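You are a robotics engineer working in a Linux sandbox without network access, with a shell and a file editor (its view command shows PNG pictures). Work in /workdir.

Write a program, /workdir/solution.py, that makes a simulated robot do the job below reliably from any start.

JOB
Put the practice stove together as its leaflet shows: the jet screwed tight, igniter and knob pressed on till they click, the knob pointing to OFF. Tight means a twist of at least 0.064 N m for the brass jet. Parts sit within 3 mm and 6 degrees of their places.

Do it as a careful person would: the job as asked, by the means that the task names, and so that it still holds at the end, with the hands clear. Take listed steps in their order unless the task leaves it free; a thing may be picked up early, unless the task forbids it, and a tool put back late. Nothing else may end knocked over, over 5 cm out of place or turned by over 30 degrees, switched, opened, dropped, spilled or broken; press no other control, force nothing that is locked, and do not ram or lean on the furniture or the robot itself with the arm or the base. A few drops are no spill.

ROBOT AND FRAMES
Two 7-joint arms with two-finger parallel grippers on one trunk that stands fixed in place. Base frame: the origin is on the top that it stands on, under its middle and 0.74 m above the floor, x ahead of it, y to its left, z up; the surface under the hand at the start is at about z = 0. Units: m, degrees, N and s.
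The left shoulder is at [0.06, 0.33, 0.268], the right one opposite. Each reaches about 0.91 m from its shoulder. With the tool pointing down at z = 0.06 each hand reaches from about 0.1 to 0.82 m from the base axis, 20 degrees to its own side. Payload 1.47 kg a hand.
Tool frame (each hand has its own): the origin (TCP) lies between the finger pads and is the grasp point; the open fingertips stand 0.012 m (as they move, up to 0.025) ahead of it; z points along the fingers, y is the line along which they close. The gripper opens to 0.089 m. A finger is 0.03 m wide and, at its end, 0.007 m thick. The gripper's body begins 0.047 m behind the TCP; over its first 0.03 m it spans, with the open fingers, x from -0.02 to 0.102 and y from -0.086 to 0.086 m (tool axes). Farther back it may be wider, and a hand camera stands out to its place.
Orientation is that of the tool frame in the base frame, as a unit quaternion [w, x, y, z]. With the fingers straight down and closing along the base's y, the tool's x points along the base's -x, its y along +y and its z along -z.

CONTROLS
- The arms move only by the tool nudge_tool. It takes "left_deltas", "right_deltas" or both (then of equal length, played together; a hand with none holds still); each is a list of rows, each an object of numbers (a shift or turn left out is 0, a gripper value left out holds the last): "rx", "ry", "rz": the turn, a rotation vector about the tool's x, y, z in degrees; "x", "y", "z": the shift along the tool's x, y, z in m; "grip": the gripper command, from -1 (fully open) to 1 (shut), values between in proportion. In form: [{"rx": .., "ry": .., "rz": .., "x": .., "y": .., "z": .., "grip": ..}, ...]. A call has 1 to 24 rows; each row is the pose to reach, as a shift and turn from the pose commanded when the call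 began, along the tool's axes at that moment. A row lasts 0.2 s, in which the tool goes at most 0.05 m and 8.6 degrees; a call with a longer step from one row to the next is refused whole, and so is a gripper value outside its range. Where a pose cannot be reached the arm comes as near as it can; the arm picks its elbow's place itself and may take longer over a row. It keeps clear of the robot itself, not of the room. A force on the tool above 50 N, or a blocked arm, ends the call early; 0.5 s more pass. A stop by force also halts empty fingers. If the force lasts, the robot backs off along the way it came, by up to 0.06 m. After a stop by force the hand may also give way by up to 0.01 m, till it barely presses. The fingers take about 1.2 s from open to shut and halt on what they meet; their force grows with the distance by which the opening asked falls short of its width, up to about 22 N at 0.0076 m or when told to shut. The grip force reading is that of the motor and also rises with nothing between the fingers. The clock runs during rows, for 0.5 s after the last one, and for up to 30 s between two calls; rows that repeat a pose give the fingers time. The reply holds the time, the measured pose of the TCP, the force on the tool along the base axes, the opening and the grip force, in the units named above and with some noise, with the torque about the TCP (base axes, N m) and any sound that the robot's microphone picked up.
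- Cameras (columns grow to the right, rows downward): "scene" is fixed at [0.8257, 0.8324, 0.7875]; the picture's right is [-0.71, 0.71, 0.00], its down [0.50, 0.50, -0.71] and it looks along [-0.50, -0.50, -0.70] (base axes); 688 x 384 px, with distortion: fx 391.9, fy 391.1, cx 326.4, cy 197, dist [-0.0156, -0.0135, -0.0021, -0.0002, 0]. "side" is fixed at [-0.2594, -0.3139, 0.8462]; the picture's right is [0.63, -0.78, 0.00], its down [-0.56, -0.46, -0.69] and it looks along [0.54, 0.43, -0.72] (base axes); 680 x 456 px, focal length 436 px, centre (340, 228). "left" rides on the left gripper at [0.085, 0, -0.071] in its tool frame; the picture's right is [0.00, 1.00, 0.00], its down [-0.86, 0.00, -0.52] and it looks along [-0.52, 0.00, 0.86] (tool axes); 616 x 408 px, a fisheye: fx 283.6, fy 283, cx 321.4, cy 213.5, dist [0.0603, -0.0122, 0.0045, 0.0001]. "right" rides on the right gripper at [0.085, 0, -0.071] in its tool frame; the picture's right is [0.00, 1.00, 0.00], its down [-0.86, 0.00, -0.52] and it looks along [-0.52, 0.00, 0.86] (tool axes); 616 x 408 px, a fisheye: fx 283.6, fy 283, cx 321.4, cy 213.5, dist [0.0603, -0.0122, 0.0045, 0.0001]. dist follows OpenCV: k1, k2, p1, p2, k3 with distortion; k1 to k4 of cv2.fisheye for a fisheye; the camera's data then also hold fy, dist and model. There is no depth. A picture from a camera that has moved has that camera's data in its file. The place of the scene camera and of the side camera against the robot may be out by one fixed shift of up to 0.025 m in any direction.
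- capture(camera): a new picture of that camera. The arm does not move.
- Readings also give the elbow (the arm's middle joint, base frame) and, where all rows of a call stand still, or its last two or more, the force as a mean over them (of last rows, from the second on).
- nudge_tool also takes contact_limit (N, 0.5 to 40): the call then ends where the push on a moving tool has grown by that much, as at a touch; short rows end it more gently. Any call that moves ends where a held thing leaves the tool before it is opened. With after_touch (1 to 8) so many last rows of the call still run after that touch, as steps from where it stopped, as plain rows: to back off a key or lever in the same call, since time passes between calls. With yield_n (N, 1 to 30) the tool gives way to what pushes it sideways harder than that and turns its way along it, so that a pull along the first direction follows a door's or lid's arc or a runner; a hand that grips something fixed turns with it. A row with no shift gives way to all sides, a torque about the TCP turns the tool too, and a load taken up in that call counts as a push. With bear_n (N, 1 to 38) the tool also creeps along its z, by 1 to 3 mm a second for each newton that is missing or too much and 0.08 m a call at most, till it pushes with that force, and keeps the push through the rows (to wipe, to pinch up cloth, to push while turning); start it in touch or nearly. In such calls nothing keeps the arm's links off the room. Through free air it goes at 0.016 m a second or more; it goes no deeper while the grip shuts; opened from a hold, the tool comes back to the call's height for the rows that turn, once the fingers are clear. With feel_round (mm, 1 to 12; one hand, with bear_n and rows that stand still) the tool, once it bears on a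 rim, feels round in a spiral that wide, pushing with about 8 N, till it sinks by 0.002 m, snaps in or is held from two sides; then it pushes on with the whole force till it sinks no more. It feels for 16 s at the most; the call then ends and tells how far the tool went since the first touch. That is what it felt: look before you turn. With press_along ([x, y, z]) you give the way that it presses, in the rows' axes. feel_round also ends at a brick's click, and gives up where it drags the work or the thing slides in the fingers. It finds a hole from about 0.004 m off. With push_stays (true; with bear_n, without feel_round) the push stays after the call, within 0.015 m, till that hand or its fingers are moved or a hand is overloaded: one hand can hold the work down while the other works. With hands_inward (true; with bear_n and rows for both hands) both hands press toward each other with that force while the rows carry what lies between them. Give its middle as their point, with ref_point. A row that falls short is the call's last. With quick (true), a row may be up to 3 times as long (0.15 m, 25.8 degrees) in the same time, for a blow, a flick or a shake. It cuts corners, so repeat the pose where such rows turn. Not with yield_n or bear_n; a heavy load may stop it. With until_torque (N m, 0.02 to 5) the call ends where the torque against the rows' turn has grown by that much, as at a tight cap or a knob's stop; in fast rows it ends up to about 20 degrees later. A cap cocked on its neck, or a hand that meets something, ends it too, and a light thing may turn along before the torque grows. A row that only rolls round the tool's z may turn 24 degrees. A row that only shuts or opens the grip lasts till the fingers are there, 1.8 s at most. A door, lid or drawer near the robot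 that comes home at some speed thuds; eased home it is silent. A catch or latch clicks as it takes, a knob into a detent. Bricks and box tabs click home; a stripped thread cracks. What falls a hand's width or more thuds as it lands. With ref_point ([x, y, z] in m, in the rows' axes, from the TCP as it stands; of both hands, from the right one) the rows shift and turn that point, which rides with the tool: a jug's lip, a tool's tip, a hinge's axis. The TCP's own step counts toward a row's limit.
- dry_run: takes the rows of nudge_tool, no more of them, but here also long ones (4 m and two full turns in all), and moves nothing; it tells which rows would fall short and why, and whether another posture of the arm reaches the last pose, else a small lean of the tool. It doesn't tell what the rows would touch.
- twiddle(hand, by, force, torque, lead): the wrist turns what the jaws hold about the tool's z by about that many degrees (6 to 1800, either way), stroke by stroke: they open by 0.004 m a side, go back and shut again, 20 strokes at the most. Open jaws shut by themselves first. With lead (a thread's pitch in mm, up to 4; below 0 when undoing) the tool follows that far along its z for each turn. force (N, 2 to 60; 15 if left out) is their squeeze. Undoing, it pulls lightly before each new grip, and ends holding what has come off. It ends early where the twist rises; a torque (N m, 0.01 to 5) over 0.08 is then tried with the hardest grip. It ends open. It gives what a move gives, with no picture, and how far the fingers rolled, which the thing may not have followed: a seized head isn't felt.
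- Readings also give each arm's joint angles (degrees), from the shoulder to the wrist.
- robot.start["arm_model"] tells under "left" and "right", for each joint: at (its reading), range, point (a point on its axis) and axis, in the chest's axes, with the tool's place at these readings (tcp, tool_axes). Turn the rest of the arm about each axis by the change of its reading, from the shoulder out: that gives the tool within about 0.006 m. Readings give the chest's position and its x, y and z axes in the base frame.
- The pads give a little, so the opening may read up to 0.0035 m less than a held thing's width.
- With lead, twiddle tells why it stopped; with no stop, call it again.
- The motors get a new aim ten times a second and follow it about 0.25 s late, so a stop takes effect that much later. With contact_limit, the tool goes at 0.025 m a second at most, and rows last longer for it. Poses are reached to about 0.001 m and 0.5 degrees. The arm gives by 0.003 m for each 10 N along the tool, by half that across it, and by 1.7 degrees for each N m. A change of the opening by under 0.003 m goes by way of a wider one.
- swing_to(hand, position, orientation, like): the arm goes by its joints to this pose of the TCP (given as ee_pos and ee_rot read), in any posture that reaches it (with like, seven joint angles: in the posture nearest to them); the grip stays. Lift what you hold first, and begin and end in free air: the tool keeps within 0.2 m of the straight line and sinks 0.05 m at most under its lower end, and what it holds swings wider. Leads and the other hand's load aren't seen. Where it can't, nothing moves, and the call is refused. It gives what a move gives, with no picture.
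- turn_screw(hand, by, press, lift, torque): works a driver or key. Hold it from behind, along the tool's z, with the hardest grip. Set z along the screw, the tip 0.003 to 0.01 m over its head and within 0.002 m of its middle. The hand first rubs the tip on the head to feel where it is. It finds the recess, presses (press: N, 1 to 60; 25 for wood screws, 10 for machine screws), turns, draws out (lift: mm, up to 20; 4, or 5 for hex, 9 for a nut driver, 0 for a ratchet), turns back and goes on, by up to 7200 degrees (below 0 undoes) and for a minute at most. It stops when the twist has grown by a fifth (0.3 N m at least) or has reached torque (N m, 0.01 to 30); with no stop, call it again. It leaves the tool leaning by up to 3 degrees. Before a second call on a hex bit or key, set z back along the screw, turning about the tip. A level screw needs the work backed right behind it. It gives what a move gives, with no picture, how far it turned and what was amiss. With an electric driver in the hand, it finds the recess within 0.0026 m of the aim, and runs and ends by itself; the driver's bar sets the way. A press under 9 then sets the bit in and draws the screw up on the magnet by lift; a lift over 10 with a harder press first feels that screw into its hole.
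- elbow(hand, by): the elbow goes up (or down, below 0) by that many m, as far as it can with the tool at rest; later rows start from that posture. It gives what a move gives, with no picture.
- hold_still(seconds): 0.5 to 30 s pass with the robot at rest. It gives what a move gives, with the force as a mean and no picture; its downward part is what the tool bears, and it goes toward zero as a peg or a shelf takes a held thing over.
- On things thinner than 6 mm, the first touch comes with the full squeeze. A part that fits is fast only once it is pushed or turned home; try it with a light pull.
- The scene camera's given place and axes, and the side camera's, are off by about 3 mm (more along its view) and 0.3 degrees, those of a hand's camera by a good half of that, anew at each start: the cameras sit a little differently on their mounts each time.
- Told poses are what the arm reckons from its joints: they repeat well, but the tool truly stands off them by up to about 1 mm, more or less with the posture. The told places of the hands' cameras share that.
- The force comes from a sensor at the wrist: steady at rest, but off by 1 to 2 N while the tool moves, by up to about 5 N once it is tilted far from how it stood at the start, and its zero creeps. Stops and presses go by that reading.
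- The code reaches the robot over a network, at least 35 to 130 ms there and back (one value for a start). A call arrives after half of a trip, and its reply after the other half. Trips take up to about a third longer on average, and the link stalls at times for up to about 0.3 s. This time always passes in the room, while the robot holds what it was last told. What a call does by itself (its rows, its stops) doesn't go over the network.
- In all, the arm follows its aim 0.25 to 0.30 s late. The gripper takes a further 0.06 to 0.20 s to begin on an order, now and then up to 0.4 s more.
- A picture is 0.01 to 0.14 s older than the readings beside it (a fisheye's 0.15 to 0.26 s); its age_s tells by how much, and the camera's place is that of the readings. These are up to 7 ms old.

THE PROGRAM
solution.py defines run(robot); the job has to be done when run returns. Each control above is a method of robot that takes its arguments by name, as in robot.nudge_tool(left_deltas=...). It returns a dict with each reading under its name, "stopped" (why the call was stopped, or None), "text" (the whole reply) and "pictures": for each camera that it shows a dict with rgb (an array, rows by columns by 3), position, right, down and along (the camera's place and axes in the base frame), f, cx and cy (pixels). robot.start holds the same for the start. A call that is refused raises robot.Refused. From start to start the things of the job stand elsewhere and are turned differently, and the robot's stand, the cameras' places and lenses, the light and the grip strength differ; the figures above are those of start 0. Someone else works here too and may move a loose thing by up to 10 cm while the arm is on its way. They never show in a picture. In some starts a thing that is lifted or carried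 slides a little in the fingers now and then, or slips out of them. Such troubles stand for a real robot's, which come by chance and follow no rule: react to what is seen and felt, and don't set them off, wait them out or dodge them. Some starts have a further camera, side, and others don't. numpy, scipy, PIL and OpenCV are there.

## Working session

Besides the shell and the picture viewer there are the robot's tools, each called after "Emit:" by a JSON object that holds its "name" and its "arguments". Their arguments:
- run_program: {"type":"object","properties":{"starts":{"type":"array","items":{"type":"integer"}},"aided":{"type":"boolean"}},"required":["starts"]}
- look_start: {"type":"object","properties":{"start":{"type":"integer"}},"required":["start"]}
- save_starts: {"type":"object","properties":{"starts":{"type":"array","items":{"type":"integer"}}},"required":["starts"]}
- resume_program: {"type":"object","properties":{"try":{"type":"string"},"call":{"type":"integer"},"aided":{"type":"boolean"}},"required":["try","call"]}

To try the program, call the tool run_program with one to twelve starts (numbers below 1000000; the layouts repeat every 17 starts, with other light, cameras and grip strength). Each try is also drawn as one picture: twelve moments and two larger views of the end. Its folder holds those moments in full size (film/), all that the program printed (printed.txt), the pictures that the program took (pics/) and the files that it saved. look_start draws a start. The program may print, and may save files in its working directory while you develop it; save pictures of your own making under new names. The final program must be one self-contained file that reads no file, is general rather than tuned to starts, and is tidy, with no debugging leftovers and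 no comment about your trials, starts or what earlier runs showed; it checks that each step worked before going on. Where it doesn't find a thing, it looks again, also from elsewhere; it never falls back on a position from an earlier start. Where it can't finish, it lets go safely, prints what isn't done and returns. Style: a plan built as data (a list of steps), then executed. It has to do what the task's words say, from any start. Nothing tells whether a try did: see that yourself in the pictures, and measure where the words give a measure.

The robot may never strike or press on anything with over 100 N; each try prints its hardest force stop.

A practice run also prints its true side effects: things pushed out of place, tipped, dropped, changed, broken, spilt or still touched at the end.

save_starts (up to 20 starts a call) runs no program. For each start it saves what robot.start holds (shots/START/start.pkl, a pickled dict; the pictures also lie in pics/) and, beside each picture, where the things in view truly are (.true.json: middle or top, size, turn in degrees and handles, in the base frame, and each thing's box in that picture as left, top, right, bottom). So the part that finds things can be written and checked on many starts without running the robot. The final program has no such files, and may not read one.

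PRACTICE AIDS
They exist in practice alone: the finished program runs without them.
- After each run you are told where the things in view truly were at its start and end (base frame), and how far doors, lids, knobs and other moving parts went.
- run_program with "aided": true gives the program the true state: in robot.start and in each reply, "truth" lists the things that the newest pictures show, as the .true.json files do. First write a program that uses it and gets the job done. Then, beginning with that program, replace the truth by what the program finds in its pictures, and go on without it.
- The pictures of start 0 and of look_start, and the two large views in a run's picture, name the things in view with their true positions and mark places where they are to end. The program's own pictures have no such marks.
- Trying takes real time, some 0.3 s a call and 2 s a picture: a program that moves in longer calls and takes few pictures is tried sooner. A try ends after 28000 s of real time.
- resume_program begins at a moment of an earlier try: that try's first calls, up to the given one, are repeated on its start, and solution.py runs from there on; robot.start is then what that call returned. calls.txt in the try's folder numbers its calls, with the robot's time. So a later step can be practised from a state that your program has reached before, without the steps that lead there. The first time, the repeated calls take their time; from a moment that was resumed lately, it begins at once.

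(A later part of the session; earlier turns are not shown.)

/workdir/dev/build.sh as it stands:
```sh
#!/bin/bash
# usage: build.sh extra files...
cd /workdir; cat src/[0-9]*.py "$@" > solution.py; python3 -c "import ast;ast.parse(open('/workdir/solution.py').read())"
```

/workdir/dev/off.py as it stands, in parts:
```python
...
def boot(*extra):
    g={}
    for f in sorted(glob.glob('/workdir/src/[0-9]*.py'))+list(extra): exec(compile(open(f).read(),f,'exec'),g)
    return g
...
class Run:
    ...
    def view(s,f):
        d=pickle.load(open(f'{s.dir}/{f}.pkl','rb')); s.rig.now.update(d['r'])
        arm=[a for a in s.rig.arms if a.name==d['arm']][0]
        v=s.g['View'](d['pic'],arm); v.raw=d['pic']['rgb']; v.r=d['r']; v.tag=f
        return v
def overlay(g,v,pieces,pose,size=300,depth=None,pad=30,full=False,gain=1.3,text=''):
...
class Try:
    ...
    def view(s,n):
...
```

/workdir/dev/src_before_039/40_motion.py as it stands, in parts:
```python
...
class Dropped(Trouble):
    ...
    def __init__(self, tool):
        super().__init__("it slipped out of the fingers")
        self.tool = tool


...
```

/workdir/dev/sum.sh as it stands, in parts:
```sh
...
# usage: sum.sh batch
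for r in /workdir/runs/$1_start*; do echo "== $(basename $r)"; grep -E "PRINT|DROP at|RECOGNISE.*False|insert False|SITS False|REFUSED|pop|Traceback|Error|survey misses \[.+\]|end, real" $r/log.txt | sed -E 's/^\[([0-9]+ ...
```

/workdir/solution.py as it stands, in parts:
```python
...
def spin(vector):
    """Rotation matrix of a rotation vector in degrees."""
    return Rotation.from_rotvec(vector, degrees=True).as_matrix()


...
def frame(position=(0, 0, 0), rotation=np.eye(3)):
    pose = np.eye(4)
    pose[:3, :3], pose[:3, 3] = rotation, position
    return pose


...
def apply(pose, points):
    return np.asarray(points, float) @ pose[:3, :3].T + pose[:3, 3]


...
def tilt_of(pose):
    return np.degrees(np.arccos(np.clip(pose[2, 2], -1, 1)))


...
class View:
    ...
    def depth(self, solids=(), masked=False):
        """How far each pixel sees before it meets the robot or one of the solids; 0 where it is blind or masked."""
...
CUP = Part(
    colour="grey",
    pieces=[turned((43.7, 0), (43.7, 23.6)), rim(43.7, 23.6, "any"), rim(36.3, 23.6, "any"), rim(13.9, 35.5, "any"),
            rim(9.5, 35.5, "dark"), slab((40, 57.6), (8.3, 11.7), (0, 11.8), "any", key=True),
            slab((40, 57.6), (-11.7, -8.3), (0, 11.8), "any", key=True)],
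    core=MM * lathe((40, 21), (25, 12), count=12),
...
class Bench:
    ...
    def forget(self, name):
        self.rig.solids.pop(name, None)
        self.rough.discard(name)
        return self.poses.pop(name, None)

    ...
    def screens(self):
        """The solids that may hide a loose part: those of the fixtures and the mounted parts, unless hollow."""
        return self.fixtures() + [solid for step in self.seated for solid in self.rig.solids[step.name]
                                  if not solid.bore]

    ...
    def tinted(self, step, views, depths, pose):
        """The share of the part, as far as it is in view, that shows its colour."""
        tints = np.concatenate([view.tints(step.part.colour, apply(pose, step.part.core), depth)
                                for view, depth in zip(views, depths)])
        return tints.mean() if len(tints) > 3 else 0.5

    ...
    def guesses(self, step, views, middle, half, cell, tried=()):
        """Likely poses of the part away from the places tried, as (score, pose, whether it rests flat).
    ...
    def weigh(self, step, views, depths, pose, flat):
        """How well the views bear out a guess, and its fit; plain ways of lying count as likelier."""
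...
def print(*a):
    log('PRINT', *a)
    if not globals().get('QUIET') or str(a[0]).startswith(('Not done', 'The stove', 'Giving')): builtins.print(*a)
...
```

Emit:
{"name": "run_program", "arguments": {"starts": [200,201,202,203,204,205,206,207], "aided": true}}

```text
start 200: the program ran to its end; ended at 1652 s after 947 calls; force stops 0; side effects: none; picture: runs/040_start200/film.png
truly, at the start (base frame, m): drip ring middle [0.533, 0.459, 0.007], turned -14.0 degrees; burner cup middle [0.327, 0.336, 0.018], turned 13.0 degrees; brass flame ring middle [0.284, 0.503, 0.009], turned 92.0 degrees; flame ring cover middle [0.35, -0.19, 0.006], turned -85.0 degrees; brass crown middle [0.116, -0.076, 0.011], turned -72.0 degrees; crown cap middle [0.225, -0.346, 0.007], turned -176.0 degrees; pan prong middle [0.498, -0.171, 0.044], turned -178.0 degrees; pan prong middle [0.5, -0.221, 0.044], turned -178.0 degrees; pan prong middle [0.503, -0.271, 0.044], turned -178.0 degrees; pan prong middle [0.505, -0.321, 0.044], turned -178.0 degrees; brass jet middle [0.233, 0.41, 0.008], turned 130.0 degrees; spark igniter middle [0.148, 0.392, 0.017], turned -140.0 degrees; stove knob middle [0.068, -0.159, 0.014], turned 71.0 degrees; practice stove middle [0.32, 0.075, 0.047], turned -90.0 degrees; stove leaflet middle [0.622, 0.095, 0.133], turned -92.0 degrees; prong holder middle [0.495, -0.246, 0.018], turned -88.0 degrees
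truly, at the end (base frame, m): drip ring middle [0.32, 0.13, 0.077], turned -15.0 degrees; burner cup middle [0.327, 0.13, 0.088], turned -90.0 degrees; brass flame ring middle [0.32, 0.13, 0.097], turned 91.0 degrees; flame ring cover middle [0.319, 0.13, 0.106], turned -55.0 degrees; brass crown middle [0.321, 0.129, 0.11], turned -83.0 degrees; crown cap middle [0.321, 0.129, 0.122], turned 152.0 degrees; pan prong middle [0.263, 0.187, 0.107], turned 135.0 degrees; pan prong middle [0.363, 0.13, 0.08], turned 39.0 degrees; pan prong middle [0.377, 0.073, 0.106], turned -45.0 degrees; pan prong middle [0.263, 0.074, 0.106], turned -135.0 degrees; brass jet middle [0.32, 0.13, 0.078], turned 59.0 degrees; spark igniter middle [0.373, 0.13, 0.087], turned 133.0 degrees; stove knob middle [0.32, -0.02, 0.086], turned -90.0 degrees; prong holder middle [0.494, -0.247, 0.018], turned -88.0 degrees
Not done: pan prong 3

start 201: the program ran to its end; ended at 1670 s after 958 calls; force stops 0; side effects: none; picture: runs/040_start201/film.png
truly, at the start (base frame, m): drip ring middle [0.576, 0.38, 0.007], turned -74.0 degrees; burner cup middle [0.287, 0.283, 0.018], turned -45.0 degrees; brass flame ring middle [0.166, 0.469, 0.009], turned -118.0 degrees; flame ring cover middle [0.342, -0.277, 0.006], turned 62.0 degrees; brass crown middle [0.497, -0.124, 0.011], turned -116.0 degrees; crown cap middle [0.192, -0.293, 0.007], turned 90.0 degrees; pan prong middle [0.518, -0.258, 0.044], turned -176.0 degrees; pan prong middle [0.521, -0.308, 0.044], turned -176.0 degrees; pan prong middle [0.524, -0.358, 0.044], turned -176.0 degrees; pan prong middle [0.528, -0.407, 0.044], turned -176.0 degrees; brass jet middle [0.462, 0.142, 0.008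], turned 146.0 degrees; spark igniter middle [0.478, -0.06, 0.017], turned -67.0 degrees; stove knob middle [0.138, 0.028, 0.014], turned -141.0 degrees; practice stove middle [0.32, -0.026, 0.047], turned -90.0 degrees; stove leaflet middle [0.64, 0.017, 0.133], turned -90.0 degrees; prong holder middle [0.516, -0.333, 0.018], turned -86.0 degrees
truly, at the end (base frame, m): drip ring middle [0.321, 0.031, 0.077], turned -66.0 degrees; burner cup middle [0.327, 0.03, 0.088], turned -90.0 degrees; brass flame ring middle [0.32, 0.031, 0.097], turned -119.0 degrees; flame ring cover middle [0.32, 0.032, 0.106], turned 153.0 degrees; brass crown middle [0.32, 0.03, 0.11], turned 165.0 degrees; crown cap middle [0.32, 0.029, 0.122], turned 120.0 degrees; pan prong middle [0.377, 0.087, 0.106], turned 45.0 degrees; pan prong middle [0.263, 0.087, 0.107], turned 135.0 degrees; pan prong middle [0.264, -0.027, 0.106], turned -135.0 degrees; pan prong middle [0.377, -0.027, 0.106], turned -45.0 degrees; brass jet middle [0.32, 0.03, 0.078], turned 180.0 degrees; spark igniter middle [0.373, 0.03, 0.087], turned -69.0 degrees; stove knob middle [0.32, -0.12, 0.086], turned -90.0 degrees; prong holder middle [0.523, -0.332, 0.018], turned -86.0 degrees
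The stove is put together.

start 202: the program ran to its end; ended at 2814 s after 1542 calls; force stops 0; side effects: none; picture: runs/040_start202/film.png
truly, at the start (base frame, m): drip ring middle [0.447, 0.526, 0.007], turned -74.0 degrees; burner cup middle [0.293, 0.313, 0.018], turned 3.0 degrees; brass flame ring middle [0.172, 0.493, 0.009], turned -98.0 degrees; flame ring cover middle [0.297, -0.175, 0.006], turned -90.0 degrees; brass crown middle [0.089, -0.195, 0.011], turned 30.0 degrees; crown cap middle [0.329, -0.302, 0.007], turned -78.0 degrees; pan prong middle [0.521, -0.176, 0.044], turned 170.0 degrees; pan prong middle [0.512, -0.225, 0.044], turned 170.0 degrees; pan prong middle [0.503, -0.274, 0.044], turned 170.0 degrees; pan prong middle [0.494, -0.323, 0.044], turned 170.0 degrees; brass jet middle [0.484, 0.256, 0.008], turned 74.0 degrees; spark igniter middle [0.161, -0.007, 0.017], turned 18.0 degrees; stove knob middle [0.18, -0.15, 0.014], turned 6.0 degrees; practice stove middle [0.32, 0.074, 0.047], turned -90.0 degrees; prong holder middle [0.502, -0.249, 0.018], turned -100.0 degrees; stove leaflet middle [0.629, 0.1, 0.133], turned -90.0 degrees
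truly, at the end (base frame, m): drip ring middle [0.32, 0.13, 0.077], turned -75.0 degrees; burner cup middle [0.327, 0.13, 0.088], turned -90.0 degrees; brass flame ring middle [0.321, 0.13, 0.097], turned -67.0 degrees; flame ring cover middle [0.32, 0.13, 0.106], turned -27.0 degrees; brass crown middle [0.32, 0.128, 0.11], turned -30.0 degrees; crown cap middle [0.333, 0.098, 0.119], turned -50.0 degrees; pan prong middle [0.377, 0.187, 0.106], turned 45.0 degrees; pan prong middle [0.377, 0.073, 0.106], turned -45.0 degrees; pan prong middle [0.263, 0.187, 0.106], turned 135.0 degrees; pan prong middle [0.264, 0.073, 0.106], turned -135.0 degrees; spark igniter middle [0.373, 0.13, 0.087], turned -41.0 degrees; stove knob middle [0.32, -0.02, 0.086], turned -90.0 degrees; prong holder middle [0.5, -0.248, 0.018], turned -100.0 degrees
Not done: jet, crown cap

start 203: the program ran to its end; ended at 1764 s after 1059 calls; force stops 0; side effects: none; picture: runs/040_start203/film.png
truly, at the start (base frame, m): drip ring middle [0.463, 0.41, 0.007], turned 79.0 degrees; burner cup middle [0.241, 0.251, 0.018], turned 18.0 degrees; brass flame ring middle [0.207, 0.438, 0.009], turned 59.0 degrees; flame ring cover middle [0.309, -0.41, 0.006], turned 88.0 degrees; brass crown middle [0.225, -0.272, 0.011], turned -163.0 degrees; crown cap middle [0.079, -0.14, 0.007], turned -147.0 degrees; pan prong middle [0.515, -0.258, 0.044], turned 171.0 degrees; pan prong middle [0.507, -0.308, 0.044], turned 171.0 degrees; pan prong middle [0.5, -0.357, 0.044], turned 171.0 degrees; pan prong middle [0.492, -0.406, 0.044], turned 171.0 degrees; brass jet middle [0.166, -0.103, 0.008], turned 15.0 degrees; spark igniter middle [0.105, 0.014, 0.017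], turned -71.0 degrees; stove knob middle [0.302, -0.287, 0.014], turned -171.0 degrees; stove leaflet middle [0.625, 0.002, 0.133], turned -88.0 degrees; practice stove middle [0.32, -0.026, 0.047], turned -90.0 degrees; prong holder middle [0.497, -0.331, 0.018], turned -99.0 degrees
truly, at the end (base frame, m): drip ring middle [0.32, 0.031, 0.077], turned 17.0 degrees; burner cup middle [0.327, 0.03, 0.088], turned -90.0 degrees; brass flame ring middle [0.32, 0.03, 0.097], turned -63.0 degrees; flame ring cover middle [0.321, 0.029, 0.106], turned 165.0 degrees; brass crown middle [0.32, 0.03, 0.11], turned -134.0 degrees; crown cap middle [0.319, 0.03, 0.122], turned 69.0 degrees; pan prong middle [0.263, 0.087, 0.107], turned 135.0 degrees; pan prong middle [0.377, -0.026, 0.106], turned -45.0 degrees; pan prong middle [0.377, 0.087, 0.106], turned 45.0 degrees; pan prong middle [0.263, -0.026, 0.106], turned -135.0 degrees; brass jet middle [0.32, 0.03, 0.078], turned 60.0 degrees; spark igniter middle [0.373, 0.03, 0.087], turned 20.0 degrees; stove knob middle [0.32, -0.12, 0.086], turned -90.0 degrees; prong holder middle [0.496, -0.332, 0.018], turned -99.0 degrees
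The stove is put together.

start 204: the program ran to its end; ended at 2039 s after 1166 calls; force stops 0; side effects: none; picture: runs/040_start204/film.png
truly, at the start (base frame, m): drip ring middle [0.55, 0.65, 0.007], turned -21.0 degrees; burner cup middle [0.24, 0.412, 0.018], turned -177.0 degrees; brass flame ring middle [0.29, 0.647, 0.009], turned 143.0 degrees; flame ring cover middle [0.119, -0.126, 0.006], turned -128.0 degrees; brass crown middle [0.229, -0.073, 0.011], turned -16.0 degrees; crown cap middle [0.268, -0.251, 0.007], turned 71.0 degrees; pan prong middle [0.384, -0.058, 0.044], turned -178.0 degrees; pan prong middle [0.385, -0.108, 0.044], turned -178.0 degrees; pan prong middle [0.387, -0.158, 0.044], turned -178.0 degrees; pan prong middle [0.389, -0.208, 0.044], turned -178.0 degrees; brass jet middle [0.165, 0.201, 0.008], turned -98.0 degrees; spark igniter middle [0.221, 0.5, 0.017], turned 177.0 degrees; stove knob middle [0.115, 0.215, 0.014], turned 119.0 degrees; prong holder middle [0.38, -0.134, 0.018], turned -88.0 degrees; practice stove middle [0.32, 0.174, 0.047], turned -90.0 degrees; stove leaflet middle [0.577, 0.271, 0.133], turned -89.0 degrees
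truly, at the end (base frame, m): drip ring middle [0.32, 0.23, 0.077], turned 36.0 degrees; burner cup middle [0.328, 0.23, 0.088], turned -90.0 degrees; brass flame ring middle [0.321, 0.23, 0.097], turned 147.0 degrees; flame ring cover middle [0.32, 0.23, 0.106], turned -45.0 degrees; brass crown middle [0.32, 0.23, 0.11], turned -16.0 degrees; crown cap middle [0.32, 0.23, 0.122], turned 80.0 degrees; pan prong middle [0.377, 0.287, 0.106], turned 45.0 degrees; pan prong middle [0.377, 0.173, 0.106], turned -45.0 degrees; pan prong middle [0.263, 0.173, 0.106], turned -135.0 degrees; pan prong middle [0.263, 0.287, 0.106], turned 135.0 degrees; brass jet middle [0.32, 0.23, 0.078], turned -180.0 degrees; spark igniter middle [0.373, 0.23, 0.087], turned 179.0 degrees; stove knob middle [0.32, 0.08, 0.086], turned -90.0 degrees; practice stove middle [0.32, 0.174, 0.047], turned -90.0 degrees; stove leaflet middle [0.577, 0.271, 0.133], turned -89.0 degrees
The stove is put together.

start 205: the program ran to its end; ended at 7405 s after 3921 calls; force stops 0; side effects: none; picture: runs/040_start205/film.png
truly, at the start (base frame, m): drip ring middle [0.431, 0.489, 0.007], turned -44.0 degrees; burner cup middle [0.207, 0.36, 0.018], turned 1.0 degrees; brass flame ring middle [0.124, 0.52, 0.009], turned -132.0 degrees; flame ring cover middle [0.167, -0.245, 0.006], turned -89.0 degrees; brass crown middle [0.023, -0.204, 0.011], turned 80.0 degrees; crown cap middle [0.135, -0.405, 0.007], turned 91.0 degrees; pan prong middle [0.42, -0.199, 0.044], turned 173.0 degrees; pan prong middle [0.414, -0.249, 0.044], turned 173.0 degrees; pan prong middle [0.408, -0.298, 0.044], turned 173.0 degrees; pan prong middle [0.403, -0.348, 0.044],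 turned 173.0 degrees; brass jet middle [-0.004, 0.238, 0.008], turned 53.0 degrees; spark igniter middle [0.35, 0.268, 0.017], turned 172.0 degrees; stove knob middle [0.286, -0.205, 0.014], turned -49.0 degrees; stove leaflet middle [0.504, 0.094, 0.133], turned -92.0 degrees; prong holder middle [0.405, -0.273, 0.018], turned -97.0 degrees; practice stove middle [0.22, 0.074, 0.047], turned -90.0 degrees
truly, at the end (base frame, m): drip ring middle [0.22, 0.13, 0.077], turned -104.0 degrees; burner cup middle [0.256, 0.174, 0.098], turned -82.0 degrees; brass flame ring middle [0.2, 0.11, 0.087], turned 17.0 degrees; flame ring cover middle [0.198, 0.108, 0.095], turned -71.0 degrees; brass crown middle [0.133, -0.042, 0.081], turned -15.0 degrees; crown cap middle [0.223, 0.053, 0.09], turned -82.0 degrees; pan prong middle [0.2, 0.139, 0.094], turned 91.0 degrees; pan prong middle [0.277, 0.187, 0.106], turned 45.0 degrees; pan prong middle [0.164, 0.073, 0.106], turned -135.0 degrees; pan prong middle [0.277, 0.073, 0.106], turned -45.0 degrees; brass jet middle [0.22, 0.13, 0.078], turned 0.0 degrees; spark igniter middle [0.273, 0.13, 0.087], turned -160.0 degrees; stove knob middle [0.22, -0.02, 0.086], turned -89.0 degrees; prong holder middle [0.404, -0.271, 0.018], turned -97.0 degrees
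Not done: burner cup, flame ring, flame ring cover, crown, crown cap, pan prong 4

start 206: the program ran to its end; ended at 2574 s after 1400 calls; force stops 0; side effects: none; picture: runs/040_start206/film.png
truly, at the start (base frame, m): drip ring middle [0.56, 0.471, 0.007], turned 176.0 degrees; burner cup middle [0.276, 0.32, 0.018], turned 13.0 degrees; brass flame ring middle [0.332, 0.475, 0.009], turned -159.0 degrees; flame ring cover middle [0.323, -0.224, 0.006], turned -121.0 degrees; brass crown middle [0.333, -0.368, 0.011], turned 158.0 degrees; crown cap middle [0.379, -0.467, 0.007], turned 112.0 degrees; pan prong middle [0.478, -0.16, 0.044], turned 177.0 degrees; pan prong middle [0.475, -0.21, 0.044], turned 177.0 degrees; pan prong middle [0.472, -0.26, 0.044], turned 177.0 degrees; pan prong middle [0.469, -0.31, 0.044], turned 177.0 degrees; brass jet middle [0.13, 0.237, 0.008], turned -179.0 degrees; spark igniter middle [0.138, 0.399, 0.017], turned 167.0 degrees; stove knob middle [0.09, -0.231, 0.014], turned 113.0 degrees; prong holder middle [0.468, -0.234, 0.018], turned -93.0 degrees; practice stove middle [0.32, 0.074, 0.047], turned -90.0 degrees; stove leaflet middle [0.577, 0.1, 0.133], turned -89.0 degrees
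truly, at the end (base frame, m): drip ring middle [0.407, 0.237, 0.056], turned 156.0 degrees; burner cup middle [0.326, 0.131, 0.088], turned -89.0 degrees; brass flame ring middle [0.318, 0.132, 0.097], turned -159.0 degrees; flame ring cover middle [0.317, 0.132, 0.106], turned -108.0 degrees; brass crown middle [0.319, 0.131, 0.11], turned -161.0 degrees; crown cap middle [0.318, 0.13, 0.122], turned -86.0 degrees; pan prong middle [0.377, 0.186, 0.106], turned 45.0 degrees; pan prong middle [0.264, 0.187, 0.106], turned 135.0 degrees; pan prong middle [0.377, 0.074, 0.106], turned -45.0 degrees; pan prong middle [0.263, 0.073, 0.106], turned -135.0 degrees; brass jet middle [0.32, 0.13, 0.078], turned 121.0 degrees; spark igniter middle [0.373, 0.13, 0.087], turned 71.0 degrees; stove knob middle [0.32, -0.02, 0.086], turned -90.0 degrees; prong holder middle [0.466, -0.234, 0.018], turned -94.0 degrees
Not done: drip ring

start 207: the program ran to its end; ended at 4765 s after 2683 calls; force stops 0; side effects: none; picture: runs/040_start207/film.png
truly, at the start (base frame, m): drip ring middle [0.479, 0.491, 0.007], turned 105.0 degrees; burner cup middle [0.288, 0.356, 0.018], turned -28.0 degrees; brass flame ring middle [0.161, 0.531, 0.009], turned 155.0 degrees; flame ring cover middle [0.316, -0.237, 0.006], turned -1.0 degrees; brass crown middle [0.48, -0.078, 0.011], turned -76.0 degrees; crown cap middle [0.429, -0.431, 0.007], turned -51.0 degrees; pan prong middle [0.476, -0.17, 0.044], turned 180.0 degrees; pan prong middle [0.476, -0.22, 0.044], turned 180.0 degrees; pan prong middle [0.476, -0.27, 0.044], turned 180.0 degrees; pan prong middle [0.476, -0.32, 0.044], turned 180.0 degrees; brass jet middle [0.481, 0.124, 0.008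], turned 38.0 degrees; spark igniter middle [0.443, 0.341, 0.017], turned 157.0 degrees; stove knob middle [0.193, -0.307, 0.014], turned -161.0 degrees; practice stove middle [0.32, 0.074, 0.047], turned -90.0 degrees; prong holder middle [0.47, -0.245, 0.018], turned -90.0 degrees; stove leaflet middle [0.629, 0.1, 0.133], turned -90.0 degrees
truly, at the end (base frame, m): drip ring middle [0.32, 0.13, 0.077], turned 105.0 degrees; burner cup middle [0.34, 0.32, 0.013], turned 68.0 degrees; brass flame ring middle [0.317, 0.128, 0.079], turned 77.0 degrees; flame ring cover middle [0.32, 0.127, 0.092], turned 67.0 degrees; brass crown middle [0.32, 0.13, 0.081], turned 137.0 degrees; crown cap middle [0.341, 0.103, 0.107], turned -31.0 degrees; pan prong middle [0.377, 0.186, 0.106], turned 45.0 degrees; pan prong middle [0.263, 0.187, 0.107], turned 135.0 degrees; pan prong middle [0.376, 0.073, 0.106], turned -45.0 degrees; pan prong middle [0.263, 0.073, 0.106], turned -135.0 degrees; brass jet middle [0.32, 0.13, 0.078], turned 60.0 degrees; spark igniter middle [0.373, 0.13, 0.087], turned 128.0 degrees; stove knob middle [0.32, -0.02, 0.086], turned -90.0 degrees; prong holder middle [0.469, -0.245, 0.018], turned -90.0 degrees
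Not done: burner cup, flame ring, flame ring cover, crown, crown cap
```

```bash
cd /workdir; dev/build.sh; for s in 200 202 205 206 207; do echo "== $s"; grep -E "PRINT|INJECTED|end, real|Traceback" runs/040_start$s/log.txt | sed -E 's/^\[([0-9]+) [0-9]+s\]//; s/PRINT //; s/it slipped out of the fingers/slip/' | cut -c1-80 | uniq -c | awk '{$1=$1};1' | tr '\n' '|' | cut -c1-1700; echo; done; grep -c INJECTED runs/040_start*/log.txt
```

```text
== 200
1 INJECTED drop, share 0.53|1 crown: slip|1 INJECTED drop, share 0.76|1 crown cap: slip|1 crown cap: the fingers did not close on it|1 INJECTED drop, share 0.71|1 pan prong 3: slip|3 pan prong 3: neither hand can get at it as it seems to lie|1 SKIPPED pan prong 3 the pan prong 3 could not be put in place|1 INJECTED drop, share 0.91|1 knob: slip|1 Not done: pan prong 3|1 end, real 2289 cpu 312 MB 398|

== 202
1 INJECTED drop, share 0.57|1 jet: slip|1 jet: the fingers did not close on it|1 jet: it is not where it was|2 jet: neither hand can get at it as it seems to lie|1 SKIPPED jet the jet could not be put in place|1 burner cup: it does not go in|1 burner cup: the right arm does not reach its aim|1 burner cup: it does not go in|1 burner cup: the right arm does not reach its aim|1 burner cup: the burner cup does not sit right|1 flame ring cover: slip|1 INJECTED drop, share 0.94|1 crown cap: slip|1 SKIPPED crown cap the crown cap is not to be seen|1 INJECTED drop, share 0.97|1 pan prong 2: slip|1 pan prong 2: the fingers did not close on it|1 pan prong 2: the pan prong 2 does not sit right|1 pan prong 4: slip|1 pan prong 4: the pan prong 4 does not sit right|1 INJECTED drop, share 0.00|1 knob: slip|1 Not done: jet, crown cap|1 end, real 4007 cpu 706 MB 505|

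== 205
2 jet: the hand finds no way to it|1 jet: it is not where it was|1 INJECTED drop, share 0.85|1 burner cup: slip|2 burner cup: the fingers did not close on it|1 SKIPPED burner cup the burner cup is not to be seen|3 flame ring: the left hand met something|1 flame ring: it does not go in|1 flame ring: the left hand met something|1 flame ring: the flame ring does not sit right|1 flame ring: the left hand met something|1 flame ring: the flame ring does not sit right|1 flame ring: it does not go in|1 SKIPPED flame ring the flame ring could not be put in place|2 flame ring cover: slip|1 flame ring cover: it does not go in|1 flame ring cover: the flame ring cover does not sit right|3 flame ring cover: slip|1 flame ring cover: it does not go in|1 flame ring cover: the flame ring cover does not sit right|1 SKIPPED flame ring cover the flame ring cover could not be put in place|1 INJECTED drop, share 0.95|1 crown: slip|3 crown: it does not go in|1 crown: the right hand met something|3 crown: it does not go in|1 SKIPPED crown the crown could not be put in place|1 INJECTED drop, share 0.99|1 crown cap: slip|1 SKIPPED crown cap the crown cap is not to be seen|1 INJECTED drop, share 0.75|1 pan prong 3: slip|1 INJECTED drop, share 0.89|1 pan prong 4: slip|1 SKIPPED pan prong 4 the pan prong 4 is not to be seen|1 Not done: burner cup, flame ring, flame ring cover, crown, crown cap, pan prong|1 end, real 11799 cpu 1836 MB 512|

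== 206
1 INJECTED drop, share 0.65|1 jet: slip|1 INJECTED drop, share 0.81|1 drip ring: slip|1 SKIPPED drip ring the drip ring is not to be seen|1 INJECTED drop, share 0.75|2 flame ring cover: slip|1 crown: slip|1 INJECTED drop, share 0.95|1 crown cap: slip|1 INJECTED drop, share 0.91|1 pan prong 1: slip|1 INJECTED drop, share 0.83|1 pan prong 3: slip|1 pan prong 3: the fingers did not get down to it|1 INJECTED drop, share 0.94|1 pan prong 4: slip|1 knob: slip|1 Not done: drip ring|1 end, real 3638 cpu 734 MB 439|

== 207
1 INJECTED drop, share 0.66|1 burner cup: slip|7 burner cup: the fingers did not close on it|1 SKIPPED burner cup the burner cup could not be put in place|1 INJECTED drop, share 0.88|1 flame ring: slip|14 flame ring: the flame ring does not sit right|1 SKIPPED flame ring the flame ring could not be put in place|1 INJECTED drop, share 0.61|1 flame ring cover: slip|1 flame ring cover: the flame ring cover does not sit right|3 flame ring cover: neither hand can get at it as it seems to lie|1 SKIPPED flame ring cover the flame ring cover could not be put in place|1 INJECTED drop, share 0.65|1 crown: slip|1 crown: the crown does not sit right|1 SKIPPED crown the crown is not to be seen|1 INJECTED drop, share 1.00|1 crown cap: slip|1 SKIPPED crown cap the crown cap is not to be seen|1 INJECTED drop, share 0.68|1 pan prong 1: slip|1 Not done: burner cup, flame ring, flame ring cover, crown, crown cap|1 end, real 6107 cpu 1145 MB 450|

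runs/040_start200/log.txt:4
runs/040_start201/log.txt:5
runs/040_start202/log.txt:4
runs/040_start203/log.txt:6
runs/040_start204/log.txt:5
runs/040_start205/log.txt:5
runs/040_start206/log.txt:7
runs/040_start207/log.txt:6
```

```bash
cd /workdir; f(){ sed -n "/===== $2 real/,/===== $3/p" runs/040_start$1/log.txt | grep -E "INJECTED|RECOGNISE|plan |PRINT|refine|insert|SITS|LEAD" | sed -E 's/q \[[^]]*\] \[[^]]*\]//; s/^\[([0-9]+) [0-9]+s\]/\1/; s/  +/ /g' | cut -c1-170 | head -$4; }; echo "== 205 cup"; f 205 "burner cup" "flame ring real" 22; echo "== 207 cup"; f 207 "burner cup" "flame ring real" 16; echo "== 206 drip"; f 206 "drip ring" "burner" 14; echo "== 202 jet"; f 202 jet drip 12;  echo "== 202 cap"; f 202 "crown cap" pan 22; echo "== 200 prong"; f 200 "pan prong 3" "pan prong 4" 10
```

```text
== 205 cup
320 RECOGNISE 044_burner-cup_close_in 3 [214. 355. 17.8] 0.91 True 0.24/104 max 0.90 | truth-est [ 1.2 -0.6 0.2] tilt 0 vs 0.0
320 plan left spot [390. 430. 0.] from [206.4 353.7 0. ] lean 0 w 28 reach 0 tool tilt 0 goal tilt 0
326 refine 047_burner-cup_pick True 0.69/472 | truth-est [ 1.5 -0.7 0.2] tilt 0 vs 0.0
359 RECOGNISE 050_burner-cup_close_in 3 [393.5 436. 17.8] 0.94 True 0.05/113 max 0.90 | truth-est [-0.2 -0.4 0.2] tilt 0 vs 0.0
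359 plan left seat from [390.3 429.7 0. ] lean 0 w 28 reach 0 tool tilt 0 goal tilt 0
365 refine 053_burner-cup_pick True 0.70/472 | truth-est [ 0.1 -0.5 0.2] tilt 0 vs 0.0
375 INJECTED drop, share 0.85
375 PRINT burner cup: it slipped out of the fingers
387 RECOGNISE 055_burner-cup_close_in 3 [268.8 156.3 110. ] 0.00 False 0.01/90 max 0.24 [([0.261, 0.163, 0.11], 24)]
387 LEAD 055_burner-cup_close_in [106.1 25. 126.1] [([0.261, 0.163, 0.11], 24)]
397 RECOGNISE 058_burner-cup_close_in 3 [106.1 25. 126.1] 0.00 False 0.17/53 max 0.24 [([0.261, 0.163, 0.11], 24)]
397 LEAD 058_burner-cup_close_in [306.3 162.3 87.1] [([0.261, 0.163, 0.11], 24)]
407 RECOGNISE 061_burner-cup_close_in 3 [306.3 162.3 87.1] 0.00 False 0.04/48 max 0.28 [([0.261, 0.163, 0.11], 24)]
407 LEAD 061_burner-cup_close_in [412.8 -26. 46.8] [([0.261, 0.163, 0.11], 24)]
456 LEAD 064_burner-cup_look_over [ 517.6 -134.4 50.5] [([0.261, 0.163, 0.11], 24)]
469 RECOGNISE 076_burner-cup_close_in 3 [ 517.6 -134.4 50.5] 0.00 False 0.27/100 max 0.33 [([0.261, 0.163, 0.11], 24)]
469 LEAD 076_burner-cup_close_in [340.3 11.4 107.9] [([0.261, 0.163, 0.11], 24)]
481 RECOGNISE 079_burner-cup_close_in 3 [340.3 11.4 107.9] 0.00 False 0.29/635 max 0.61 [([0.261, 0.163, 0.11], 24)]
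481 LEAD 079_burner-cup_close_in [411.7 -37. 40.4] [([0.261, 0.163, 0.11], 24)]
495 RECOGNISE 082_burner-cup_close_in 3 [411.7 -37. 40.4] 0.00 False 0.15/375 max 0.43 [([0.261, 0.163, 0.11], 24)]
495 LEAD 082_burner-cup_close_in [419.2 71.2 44.8] [([0.261, 0.163, 0.11], 24)]
495 LEAD 064_burner-cup_look_over [420.9 158.7 42.9] [([0.261, 0.163, 0.11], 24)]
== 207 cup
211 RECOGNISE 037_burner-cup_close_in 3 [291.9 352. 17.8] 0.97 True 0.08/90 max 0.91 | truth-est [0.8 0.2 0.2] tilt 0 vs 0.0
211 plan right seat from [284. 349.6 0. ] lean 0 w 28 reach 0 tool tilt 0 goal tilt 0
221 refine 040_burner-cup_pick True 0.75/482 | truth-est [ 0.5 -0.1 0.2] tilt 0 vs 0.0
230 INJECTED drop, share 0.66
230 PRINT burner cup: it slipped out of the fingers
245 RECOGNISE 042_burner-cup_close_in 3 [333.1 228.2 110. ] 0.00 False 0.15/243 max 0.21 [([0.34, 0.32, 0.013], 180)]
245 LEAD 042_burner-cup_close_in [525.6 40.3 50.1] [([0.34, 0.32, 0.013], 180)]
256 RECOGNISE 045_burner-cup_close_in 3 [525.6 40.3 50.1] 0.00 False 0.45/86 max 0.45 [([0.34, 0.32, 0.013], 180)]
256 LEAD 045_burner-cup_close_in [536.4 220. 51.6] [([0.34, 0.32, 0.013], 180)]
268 RECOGNISE 048_burner-cup_close_in 3 [536.4 220. 51.6] 0.00 False 0.36/100 max 0.36 [([0.34, 0.32, 0.013], 180)]
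268 LEAD 048_burner-cup_close_in [712.2 356.2 33.1] [([0.34, 0.32, 0.013], 180)]
318 LEAD 051_burner-cup_look_over [530.5 -38.4 37.9] [([0.34, 0.32, 0.013], 180)]
329 RECOGNISE 063_burner-cup_close_in 3 [530.5 -38.4 37.9] 0.51 True 0.37/76 max 0.58 | truth-est [-202.2 296.1 -32.6] tilt 180 vs 83.1
329 LEAD 063_burner-cup_close_in [384.5 90.9 89.7] [([0.34, 0.32, 0.013], 180)]
341 RECOGNISE 066_burner-cup_close_in 3 [384.5 90.9 89.7] 0.00 False 0.22/1046 max 0.24 [([0.34, 0.32, 0.013], 180)]
341 LEAD 066_burner-cup_close_in [538. 19.4 33.7] [([0.34, 0.32, 0.013], 180)]
== 206 drip
272 plan left seat from [561. 472. 0.] lean 0 w 3 reach 87 tool tilt 0 goal tilt 0
277 refine 048_drip-ring_pick True 0.90/767 | truth-est [-0.1 -1.5 0.4] tilt 0 vs 0.0
277 plan left seat from [560.1 472.5 0. ] lean 0 w 3 reach 87 tool tilt 0 goal tilt 0
281 refine 049_drip-ring_pick True 0.74/725 | truth-est [-0.4 -1.3 0.4] tilt 0 vs 0.0
293 INJECTED drop, share 0.81
293 PRINT drip ring: it slipped out of the fingers
304 RECOGNISE 051_drip-ring_close_in 3 [373.4 218.6 110. ] 0.00 False 0.10/1786 max 0.24 [([0.405, 0.232, 0.057], 35)]
304 LEAD 051_drip-ring_close_in [400.1 227.6 46. ] [([0.405, 0.232, 0.057], 35)]
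313 RECOGNISE 054_drip-ring_close_in 3 [400.1 227.6 46. ] 0.00 False 0.00/0 max 0.16 [([0.405, 0.232, 0.057], 35)]
313 LEAD 054_drip-ring_close_in [327.1 148.6 76.6] [([0.405, 0.232, 0.057], 35)]
322 RECOGNISE 057_drip-ring_close_in 3 [327.1 148.6 76.6] 0.00 False 0.10/1992 max 0.18 [([0.405, 0.232, 0.057], 35)]
322 LEAD 057_drip-ring_close_in [400.7 229.2 40.4] [([0.405, 0.232, 0.057], 35)]
369 LEAD 060_drip-ring_look_over [403.5 229.7 60. ] [([0.405, 0.232, 0.057], 35)]
381 RECOGNISE 072_drip-ring_close_in 3 [403.5 229.7 60. ] 0.00 False 0.00/0 max 0.24 [([0.405, 0.232, 0.057], 35)]
== 202 jet
100 plan left seat from [486. 256. 0.] lean 0 w 14 reach 0 tool tilt 0 goal tilt 0
107 refine 021_jet_pick True 0.64/59 max 0.73 | truth-est [-1.2 0.1 0. ] tilt 0 vs 0.0
107 plan left seat from [485.2 255.9 0. ] lean 0 w 14 reach 0 tool tilt 0 goal tilt 0
113 refine 022_jet_pick True 0.76/74 max 0.76 | truth-est [-1.2 -0. 0. ] tilt 0 vs 0.0
121 INJECTED drop, share 0.57
121 PRINT jet: it slipped out of the fingers
135 RECOGNISE 024_jet_close_in 3 [387. 165.6 110. ] 0.69 True 0.33/156 max 0.63 | truth-est [-0.5 0.5 -0. ] tilt 90 vs 90.0
135 plan right spot [ 386.5 -223.9 7. ] from [332. 135.7 77. ] lean 134 w 15 reach 0 tool tilt 46 goal tilt 90
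146 refine 027_jet_pick True 0.69/62 max 0.70 | truth-est [-0.6 0.7 -0. ] tilt 90 vs 90.0
148 PRINT jet: the fingers did not close on it
167 RECOGNISE 028_jet_close_in 3 [339.6 138.3 77. ] 0.44 True 0.51/100 max 0.53 | truth-est [ 1.9 1.9 -1.2] tilt 90 vs 54.5
167 LEAD 028_jet_close_in [361.8 -62.4 72.9] [([0.331, 0.139, 0.077], 90)]
== 202 cap
682 plan left seat from [ 330. -302. 0.] lean 0 w 43 reach 0 tool tilt 0 goal tilt 0
691 refine 116_crown-cap_pick True 1.00/84 | truth-est [-1. -0.5 0.5] tilt 0 vs 0.0
691 plan left seat from [ 330. -301.5 0. ] lean 0 w 43 reach 0 tool tilt 0 goal tilt 0
695 refine 117_crown-cap_pick True 0.81/111 | truth-est [-0.6 -0.3 0.5] tilt 0 vs 0.0
707 INJECTED drop, share 0.94
707 PRINT crown cap: it slipped out of the fingers
719 RECOGNISE 119_crown-cap_close_in 3 [336.3 99.2 110. ] 0.00 False 0.25/246 max 0.52 [([0.334, 0.099, 0.119], 10)]
719 LEAD 119_crown-cap_close_in [244.3 52.4 95.8] [([0.334, 0.099, 0.119], 10)]
728 RECOGNISE 122_crown-cap_close_in 3 [244.3 52.4 95.8] 0.00 False 0.32/118 max 0.43 [([0.334, 0.099, 0.119], 10)]
728 LEAD 122_crown-cap_close_in [242.2 193.2 93.1] [([0.334, 0.099, 0.119], 10)]
737 RECOGNISE 125_crown-cap_close_in 3 [242.2 193.2 93.1] 0.00 False 0.34/225 max 0.41 [([0.334, 0.099, 0.119], 10)]
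737 LEAD 125_crown-cap_close_in [367.9 66.9 101.4] [([0.334, 0.099, 0.119], 10)]
784 LEAD 128_crown-cap_look_over [398.3 50.9 94.9] [([0.334, 0.099, 0.119], 10)]
796 RECOGNISE 140_crown-cap_close_in 3 [398.3 50.9 94.9] 0.00 False 0.34/169 max 0.34 [([0.334, 0.099, 0.119], 10)]
796 LEAD 140_crown-cap_close_in [405.7 194.9 102.7] [([0.334, 0.099, 0.119], 10)]
805 RECOGNISE 143_crown-cap_close_in 3 [405.7 194.9 102.7] 0.00 False 0.41/133 max 0.41 [([0.334, 0.099, 0.119], 10)]
805 LEAD 143_crown-cap_close_in [337.2 95.4 121.9] [([0.334, 0.099, 0.119], 10)]
814 RECOGNISE 146_crown-cap_close_in 3 [337.2 95.4 121.9] 0.00 False 0.17/260 max 0.48 [([0.334, 0.099, 0.119], 10)]
814 LEAD 146_crown-cap_close_in [243.8 53.3 96.7] [([0.334, 0.099, 0.119], 10)]
814 LEAD 128_crown-cap_look_over [247. 48.5 90.5] [([0.334, 0.099, 0.119], 10)]
823 RECOGNISE 149_crown-cap_close_in 3 [247. 48.5 90.5] 0.00 False 0.33/180 max 0.49 [([0.334, 0.099, 0.119], 10)]
823 LEAD 149_crown-cap_close_in [306.5 181.4 123.7] [([0.334, 0.099, 0.119], 10)]
== 200 prong
699 plan right seat from [ 467.3 -224.3 8.5] lean 0 w 10 reach 8 tool tilt 2 goal tilt 0
703 refine 116_pan-prong-3_pick True 0.88/170 | truth-est [ 0.3 2.1 -0.3] tilt 2 vs 1.5
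703 plan right seat from [ 467.6 -224.2 8.5] lean 0 w 10 reach 8 tool tilt 2 goal tilt 0
708 refine 117_pan-prong-3_pick True 0.91/215 | truth-est [ 0. 2.2 -0.3] tilt 2 vs 1.5
717 INJECTED drop, share 0.71
717 PRINT pan prong 3: it slipped out of the fingers
732 RECOGNISE 119_pan-prong-3_close_in 3 [361.2 100.8 110. ] 0.49 True 0.49/296 max 0.61 | truth-est [0.2 1.4 3.9] tilt 81 vs 82.8
732 LEAD 119_pan-prong-3_close_in [366.8 131.3 75. ] [([0.498, -0.171, 0.044], 2), ([0.363, 0.13, 0.08], 81), ([0.377, 0.074, 0.106], 3), ([0.263, 0.074, 0.106], 3)]
741 RECOGNISE 122_pan-prong-3_close_in 3 [366.8 131.3 75. ] 0.00 False 0.16/448 max 0.38 [([0.498, -0.171, 0.044], 2), ([0.363, 0.13, 0.08], 81), ([0.377, 0.074, 0.106], 
741 LEAD 122_pan-prong-3_close_in [210.3 32.7 142.1] [([0.498, -0.171, 0.044], 2), ([0.363, 0.13, 0.08], 81), ([0.377, 0.074, 0.106], 3), ([0.263, 0.074, 0.106], 3)]
```

```bash
cd /workdir; awk 'length>120' solution.py | cut -c1-130; grep -c "development only\|INJECTED" solution.py; cat > dev/w8.py <<'EOF'
from off import *
g=boot(); globals().update(g); np.set_printoptions(precision=1,suppress=True,linewidth=200)
CASES=[('040_start206','drip ring','drip ring',(51,52,53),(.3734,.2186,.11)),('040_start206','drip ring','drip ring',(54,55,56),(.4001,.2276,.046)),
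 ('040_start205','burner cup','burner cup',(55,56,57),(.2688,.1563,.11)),('040_start202','crown cap','crown cap',(119,120,121),(.3363,.0992,.11)),('040_start202','crown cap','crown cap',(146,147,148),(.3372,.0954,.1219))]
rows=[]
for run,name,tn,ns,place in CASES:
    t=Try(g,run); st=t.steps[name]; b=t.bench; part=st.part
    V=[t.view(n) for n in ns]; b.forget(name); D=[v.depth(b.screens()) for v in V]; tr=[x for x in V[0].r['truth'] if x['name']==tn][0]; T=np.array(tr['centre'])
    G=b.guesses(st,V,place[:2],[part.radius+.045]*2,min(0.001+part.radius/50,0.003)); print('==',run,name,ns,tr['tilt'],len(G),flush=True)
    W=[b.weigh(st,V,D,P,flat) for s,P,flat in G]
    for (s,P,flat),(m,f) in zip(G,W): print('  %.2f'%s,int(flat),(apply(P,part.middle)-T)*1000,'%.0f'%tilt_of(P),'-> %.2f'%m,(apply(f.pose,part.middle)-T)*1000,'%.0f'%tilt_of(f.pose),flush=True)
    k=tr['tilt']; t0=time.process_time()
    c=[b.weigh(st,V,D,frame(T,spin((k*np.cos(a),k*np.sin(a),0))@spin((0,0,y)))@frame(-part.middle),False) for a in np.arange(0,6.28,.3) for y in ((0,90,180,270) if part is CUP else (0,))]
    best=max(c,key=lambda e:e[0]); f=best[1]
    print(' true-ish %.2f sup %.2f/%d key %.2f tint %.2f'%(best[0],f.support,f.count,f.key_support,b.tinted(st,V,D,f.pose)),(apply(f.pose,part.middle)-T)*1000,tilt_of(f.pose),'per weigh %.2f'%((time.process_time()-t0)/len(c)),flush=True)
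    rows.append(np.hstack([overlay(g,v,part.pieces,f.pose,300,d,gain=1.3) for v,d in zip(V,D)]))
cv2.imwrite('/workdir/v/a.png',np.vstack(rows))
EOF
cd dev; (OMP_NUM_THREADS=1 timeout 600 python3 w8.py > /tmp/w8.txt 2>&1 &)
```

```text
0
```

```bash
for i in $(seq 1 60); do pgrep -f w8.py >/dev/null || break; sleep 3; done; cat /tmp/w8.txt
```

```text
== 040_start206 drip ring (51, 52, 53) 35 9
  0.65 1 [-59.9 -50.   19.6] 0 -> 0.14 [-59.4 -51.9  19.6] 0
  0.59 0 [-66.4  71.3  22.1] 88 -> 0.09 [-66.1  72.1  18.7] 89
  0.59 0 [-41.2   8.  113.7] 74 -> 0.07 [-40.9   8.1 115.9] 74
  0.58 0 [ -38.3 -142.6   90.6] 92 -> 0.09 [ -37.1 -143.8   89.2] 92
  0.57 0 [17.  29.8  2.6] 123 -> 0.07 [17.4 30.7  3.5] 123
  0.57 0 [46.6 -4.4 10.7] 69 -> 0.13 [48.5 -5.8  9.8] 70
  0.57 0 [-56.6  37.7  72.7] 66 -> 0.08 [-56.5  40.8  73.8] 67
  0.56 0 [-124.4  -66.1   96.3] 122 -> 0.10 [-122.7  -62.7   96.1] 121
  0.21 1 [-40.5  16.6 -50.4] 0 -> 0.15 [-42.5  10.3 -50.4] 0
 true-ish 0.71 sup 0.71/1658 key 0.40 tint 1.00 [-0.1 -0.1 -0.4] 35.69099113017153 per weigh 0.07
== 040_start206 drip ring (54, 55, 56) 35 10
  0.63 0 [ -3.1  -4.9 -18. ] 154 -> -0.10 [ -3.1  -4.9 -18. ] 154
  0.61 0 [ 67.4 -80.   54.2] 73 -> 0.11 [ 69.1 -80.3  55.1] 74
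  0.60 0 [ -6.4 -13.4  -3.2] 18 -> 0.22 [-4.6 -8.6 -7.5] 24
  0.60 0 [-10.5  11.8  75.3] 121 -> 0.11 [-14.1  10.5  72.9] 122
  0.58 0 [-62.6 -47.6  23.9] 171 -> -0.10 [-62.6 -47.6  23.9] 171
  0.58 0 [ 20.7 -10.6  89.5] 79 -> 0.10 [ 21.6 -10.7  92.1] 79
  0.58 0 [ 56.5 -48.5  72.8] 105 -> 0.13 [ 56.6 -48.   73.1] 104
  0.57 0 [-66.2 -91.9  79.2] 75 -> 0.06 [-67.4 -91.9  78.4] 75
  0.55 1 [-38.7 -38.2  19.6] 0 -> 0.13 [-37.  -38.3  19.6] 0
  0.22 1 [ 19.5  17.2 -50.4] 0 -> 0.10 [ 16.8  14.7 -50.4] 0
 true-ish 0.63 sup 0.63/2020 key 0.40 tint 1.00 [-0.1 -0.1 -0.5] 35.67699549291983 per weigh 0.09
== 040_start205 burner cup (55, 56, 57) 24 9
  0.73 0 [-62.2  45.6 -25.5] 22 -> 0.14 [-63.4  45.7 -25.5] 23
  0.72 0 [ 51.  -62.9 -24.7] 51 -> 0.19 [ 52.7 -66.  -32.2] 48
  0.72 0 [ 45.8 -94.9   2.9] 77 -> 0.13 [ 47.8 -95.9   1.5] 80
  0.72 0 [-65.  -58.6 -19.4] 56 -> 0.17 [-63.8 -58.4 -24.1] 50
  0.71 0 [ 44.1  42.4 -38.9] 167 -> -0.08 [ 43.3  42.1 -39.7] 165
  0.71 0 [ 52.4  25.3 -31.8] 143 -> -0.07 [ 53.8  27.6 -31. ] 145
  0.71 0 [-79.  -62.  -10.2] 76 -> 0.14 [-84.  -62.5  -9.9] 78
  0.70 0 [ 42.7 -69.8 -33.8] 4 -> 0.13 [ 43.2 -70.2 -30.5] 1
  0.68 1 [-30.6 -35.2 -22.3] 0 -> 0.15 [-29.1 -36.5 -22.3] 0
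 true-ish 0.79 sup 0.79/1030 key 0.85 tint 1.00 [ 0.5  0.7 -0.7] 23.60926971632244 per weigh 0.09
== 040_start202 crown cap (119, 120, 121) 10 6
  1.00 0 [-0.4 -5.  14.3] 50 -> 0.24 [-4.2 -6.5 15.3] 54
  1.00 0 [ 3.7 -7.9  7.5] 56 -> 0.17 [-0.4 -7.8  9.6] 57
  1.00 0 [ 2.6 -7.2 15.3] 126 -> 0.14 [ 2.  -7.5 15.5] 129
  1.00 0 [  0.  -14.1   5.9] 112 -> 0.21 [  0.6 -12.1   4.8] 105
  1.00 0 [ -7.  -12.1  11.6] 126 -> 0.18 [ -7.8 -10.7  12.8] 120
  1.00 0 [ -7.7 -10.1   8.7] 52 -> 0.14 [-7.4 -8.2 11.2] 59
 true-ish 0.51 sup 0.51/237 key 0.40 tint 1.00 [1.2 0.3 0.3] 9.73025464165642 per weigh 0.03
== 040_start202 crown cap (146, 147, 148) 10 8
  0.86 0 [  1.1 -13.6   7.2] 109 -> 0.12 [  0.5 -15.   13.5] 111
  0.85 0 [ 0.7 -9.8  6.3] 65 -> 0.14 [  0.8 -10.   11.1] 65
  0.84 0 [  5.3 -12.8  -3.3] 66 -> 0.17 [  5.6 -11.5   0.7] 66
  0.83 0 [  8.6 -13.3   3. ] 115 -> 0.12 [  9.2 -13.6   6.5] 117
  0.82 0 [  2.2 -16.3  -1.8] 113 -> 0.17 [  2.8 -17.4  -2. ] 103
  0.81 0 [10.7 -9.2  1.7] 72 -> 0.26 [  9.8 -11.2   0.4] 75
  0.80 0 [  4.8 -10.   13.6] 114 -> 0.14 [ 7.4 -9.1 16.6] 117
  0.79 0 [ 7.4 -8.  11.4] 73 -> 0.21 [ 9.  -7.8 14.3] 77
 true-ish 0.50 sup 0.50/227 key 0.40 tint 1.00 [0.9 0.3 0.6] 10.101928888745233 per weigh 0.03
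```

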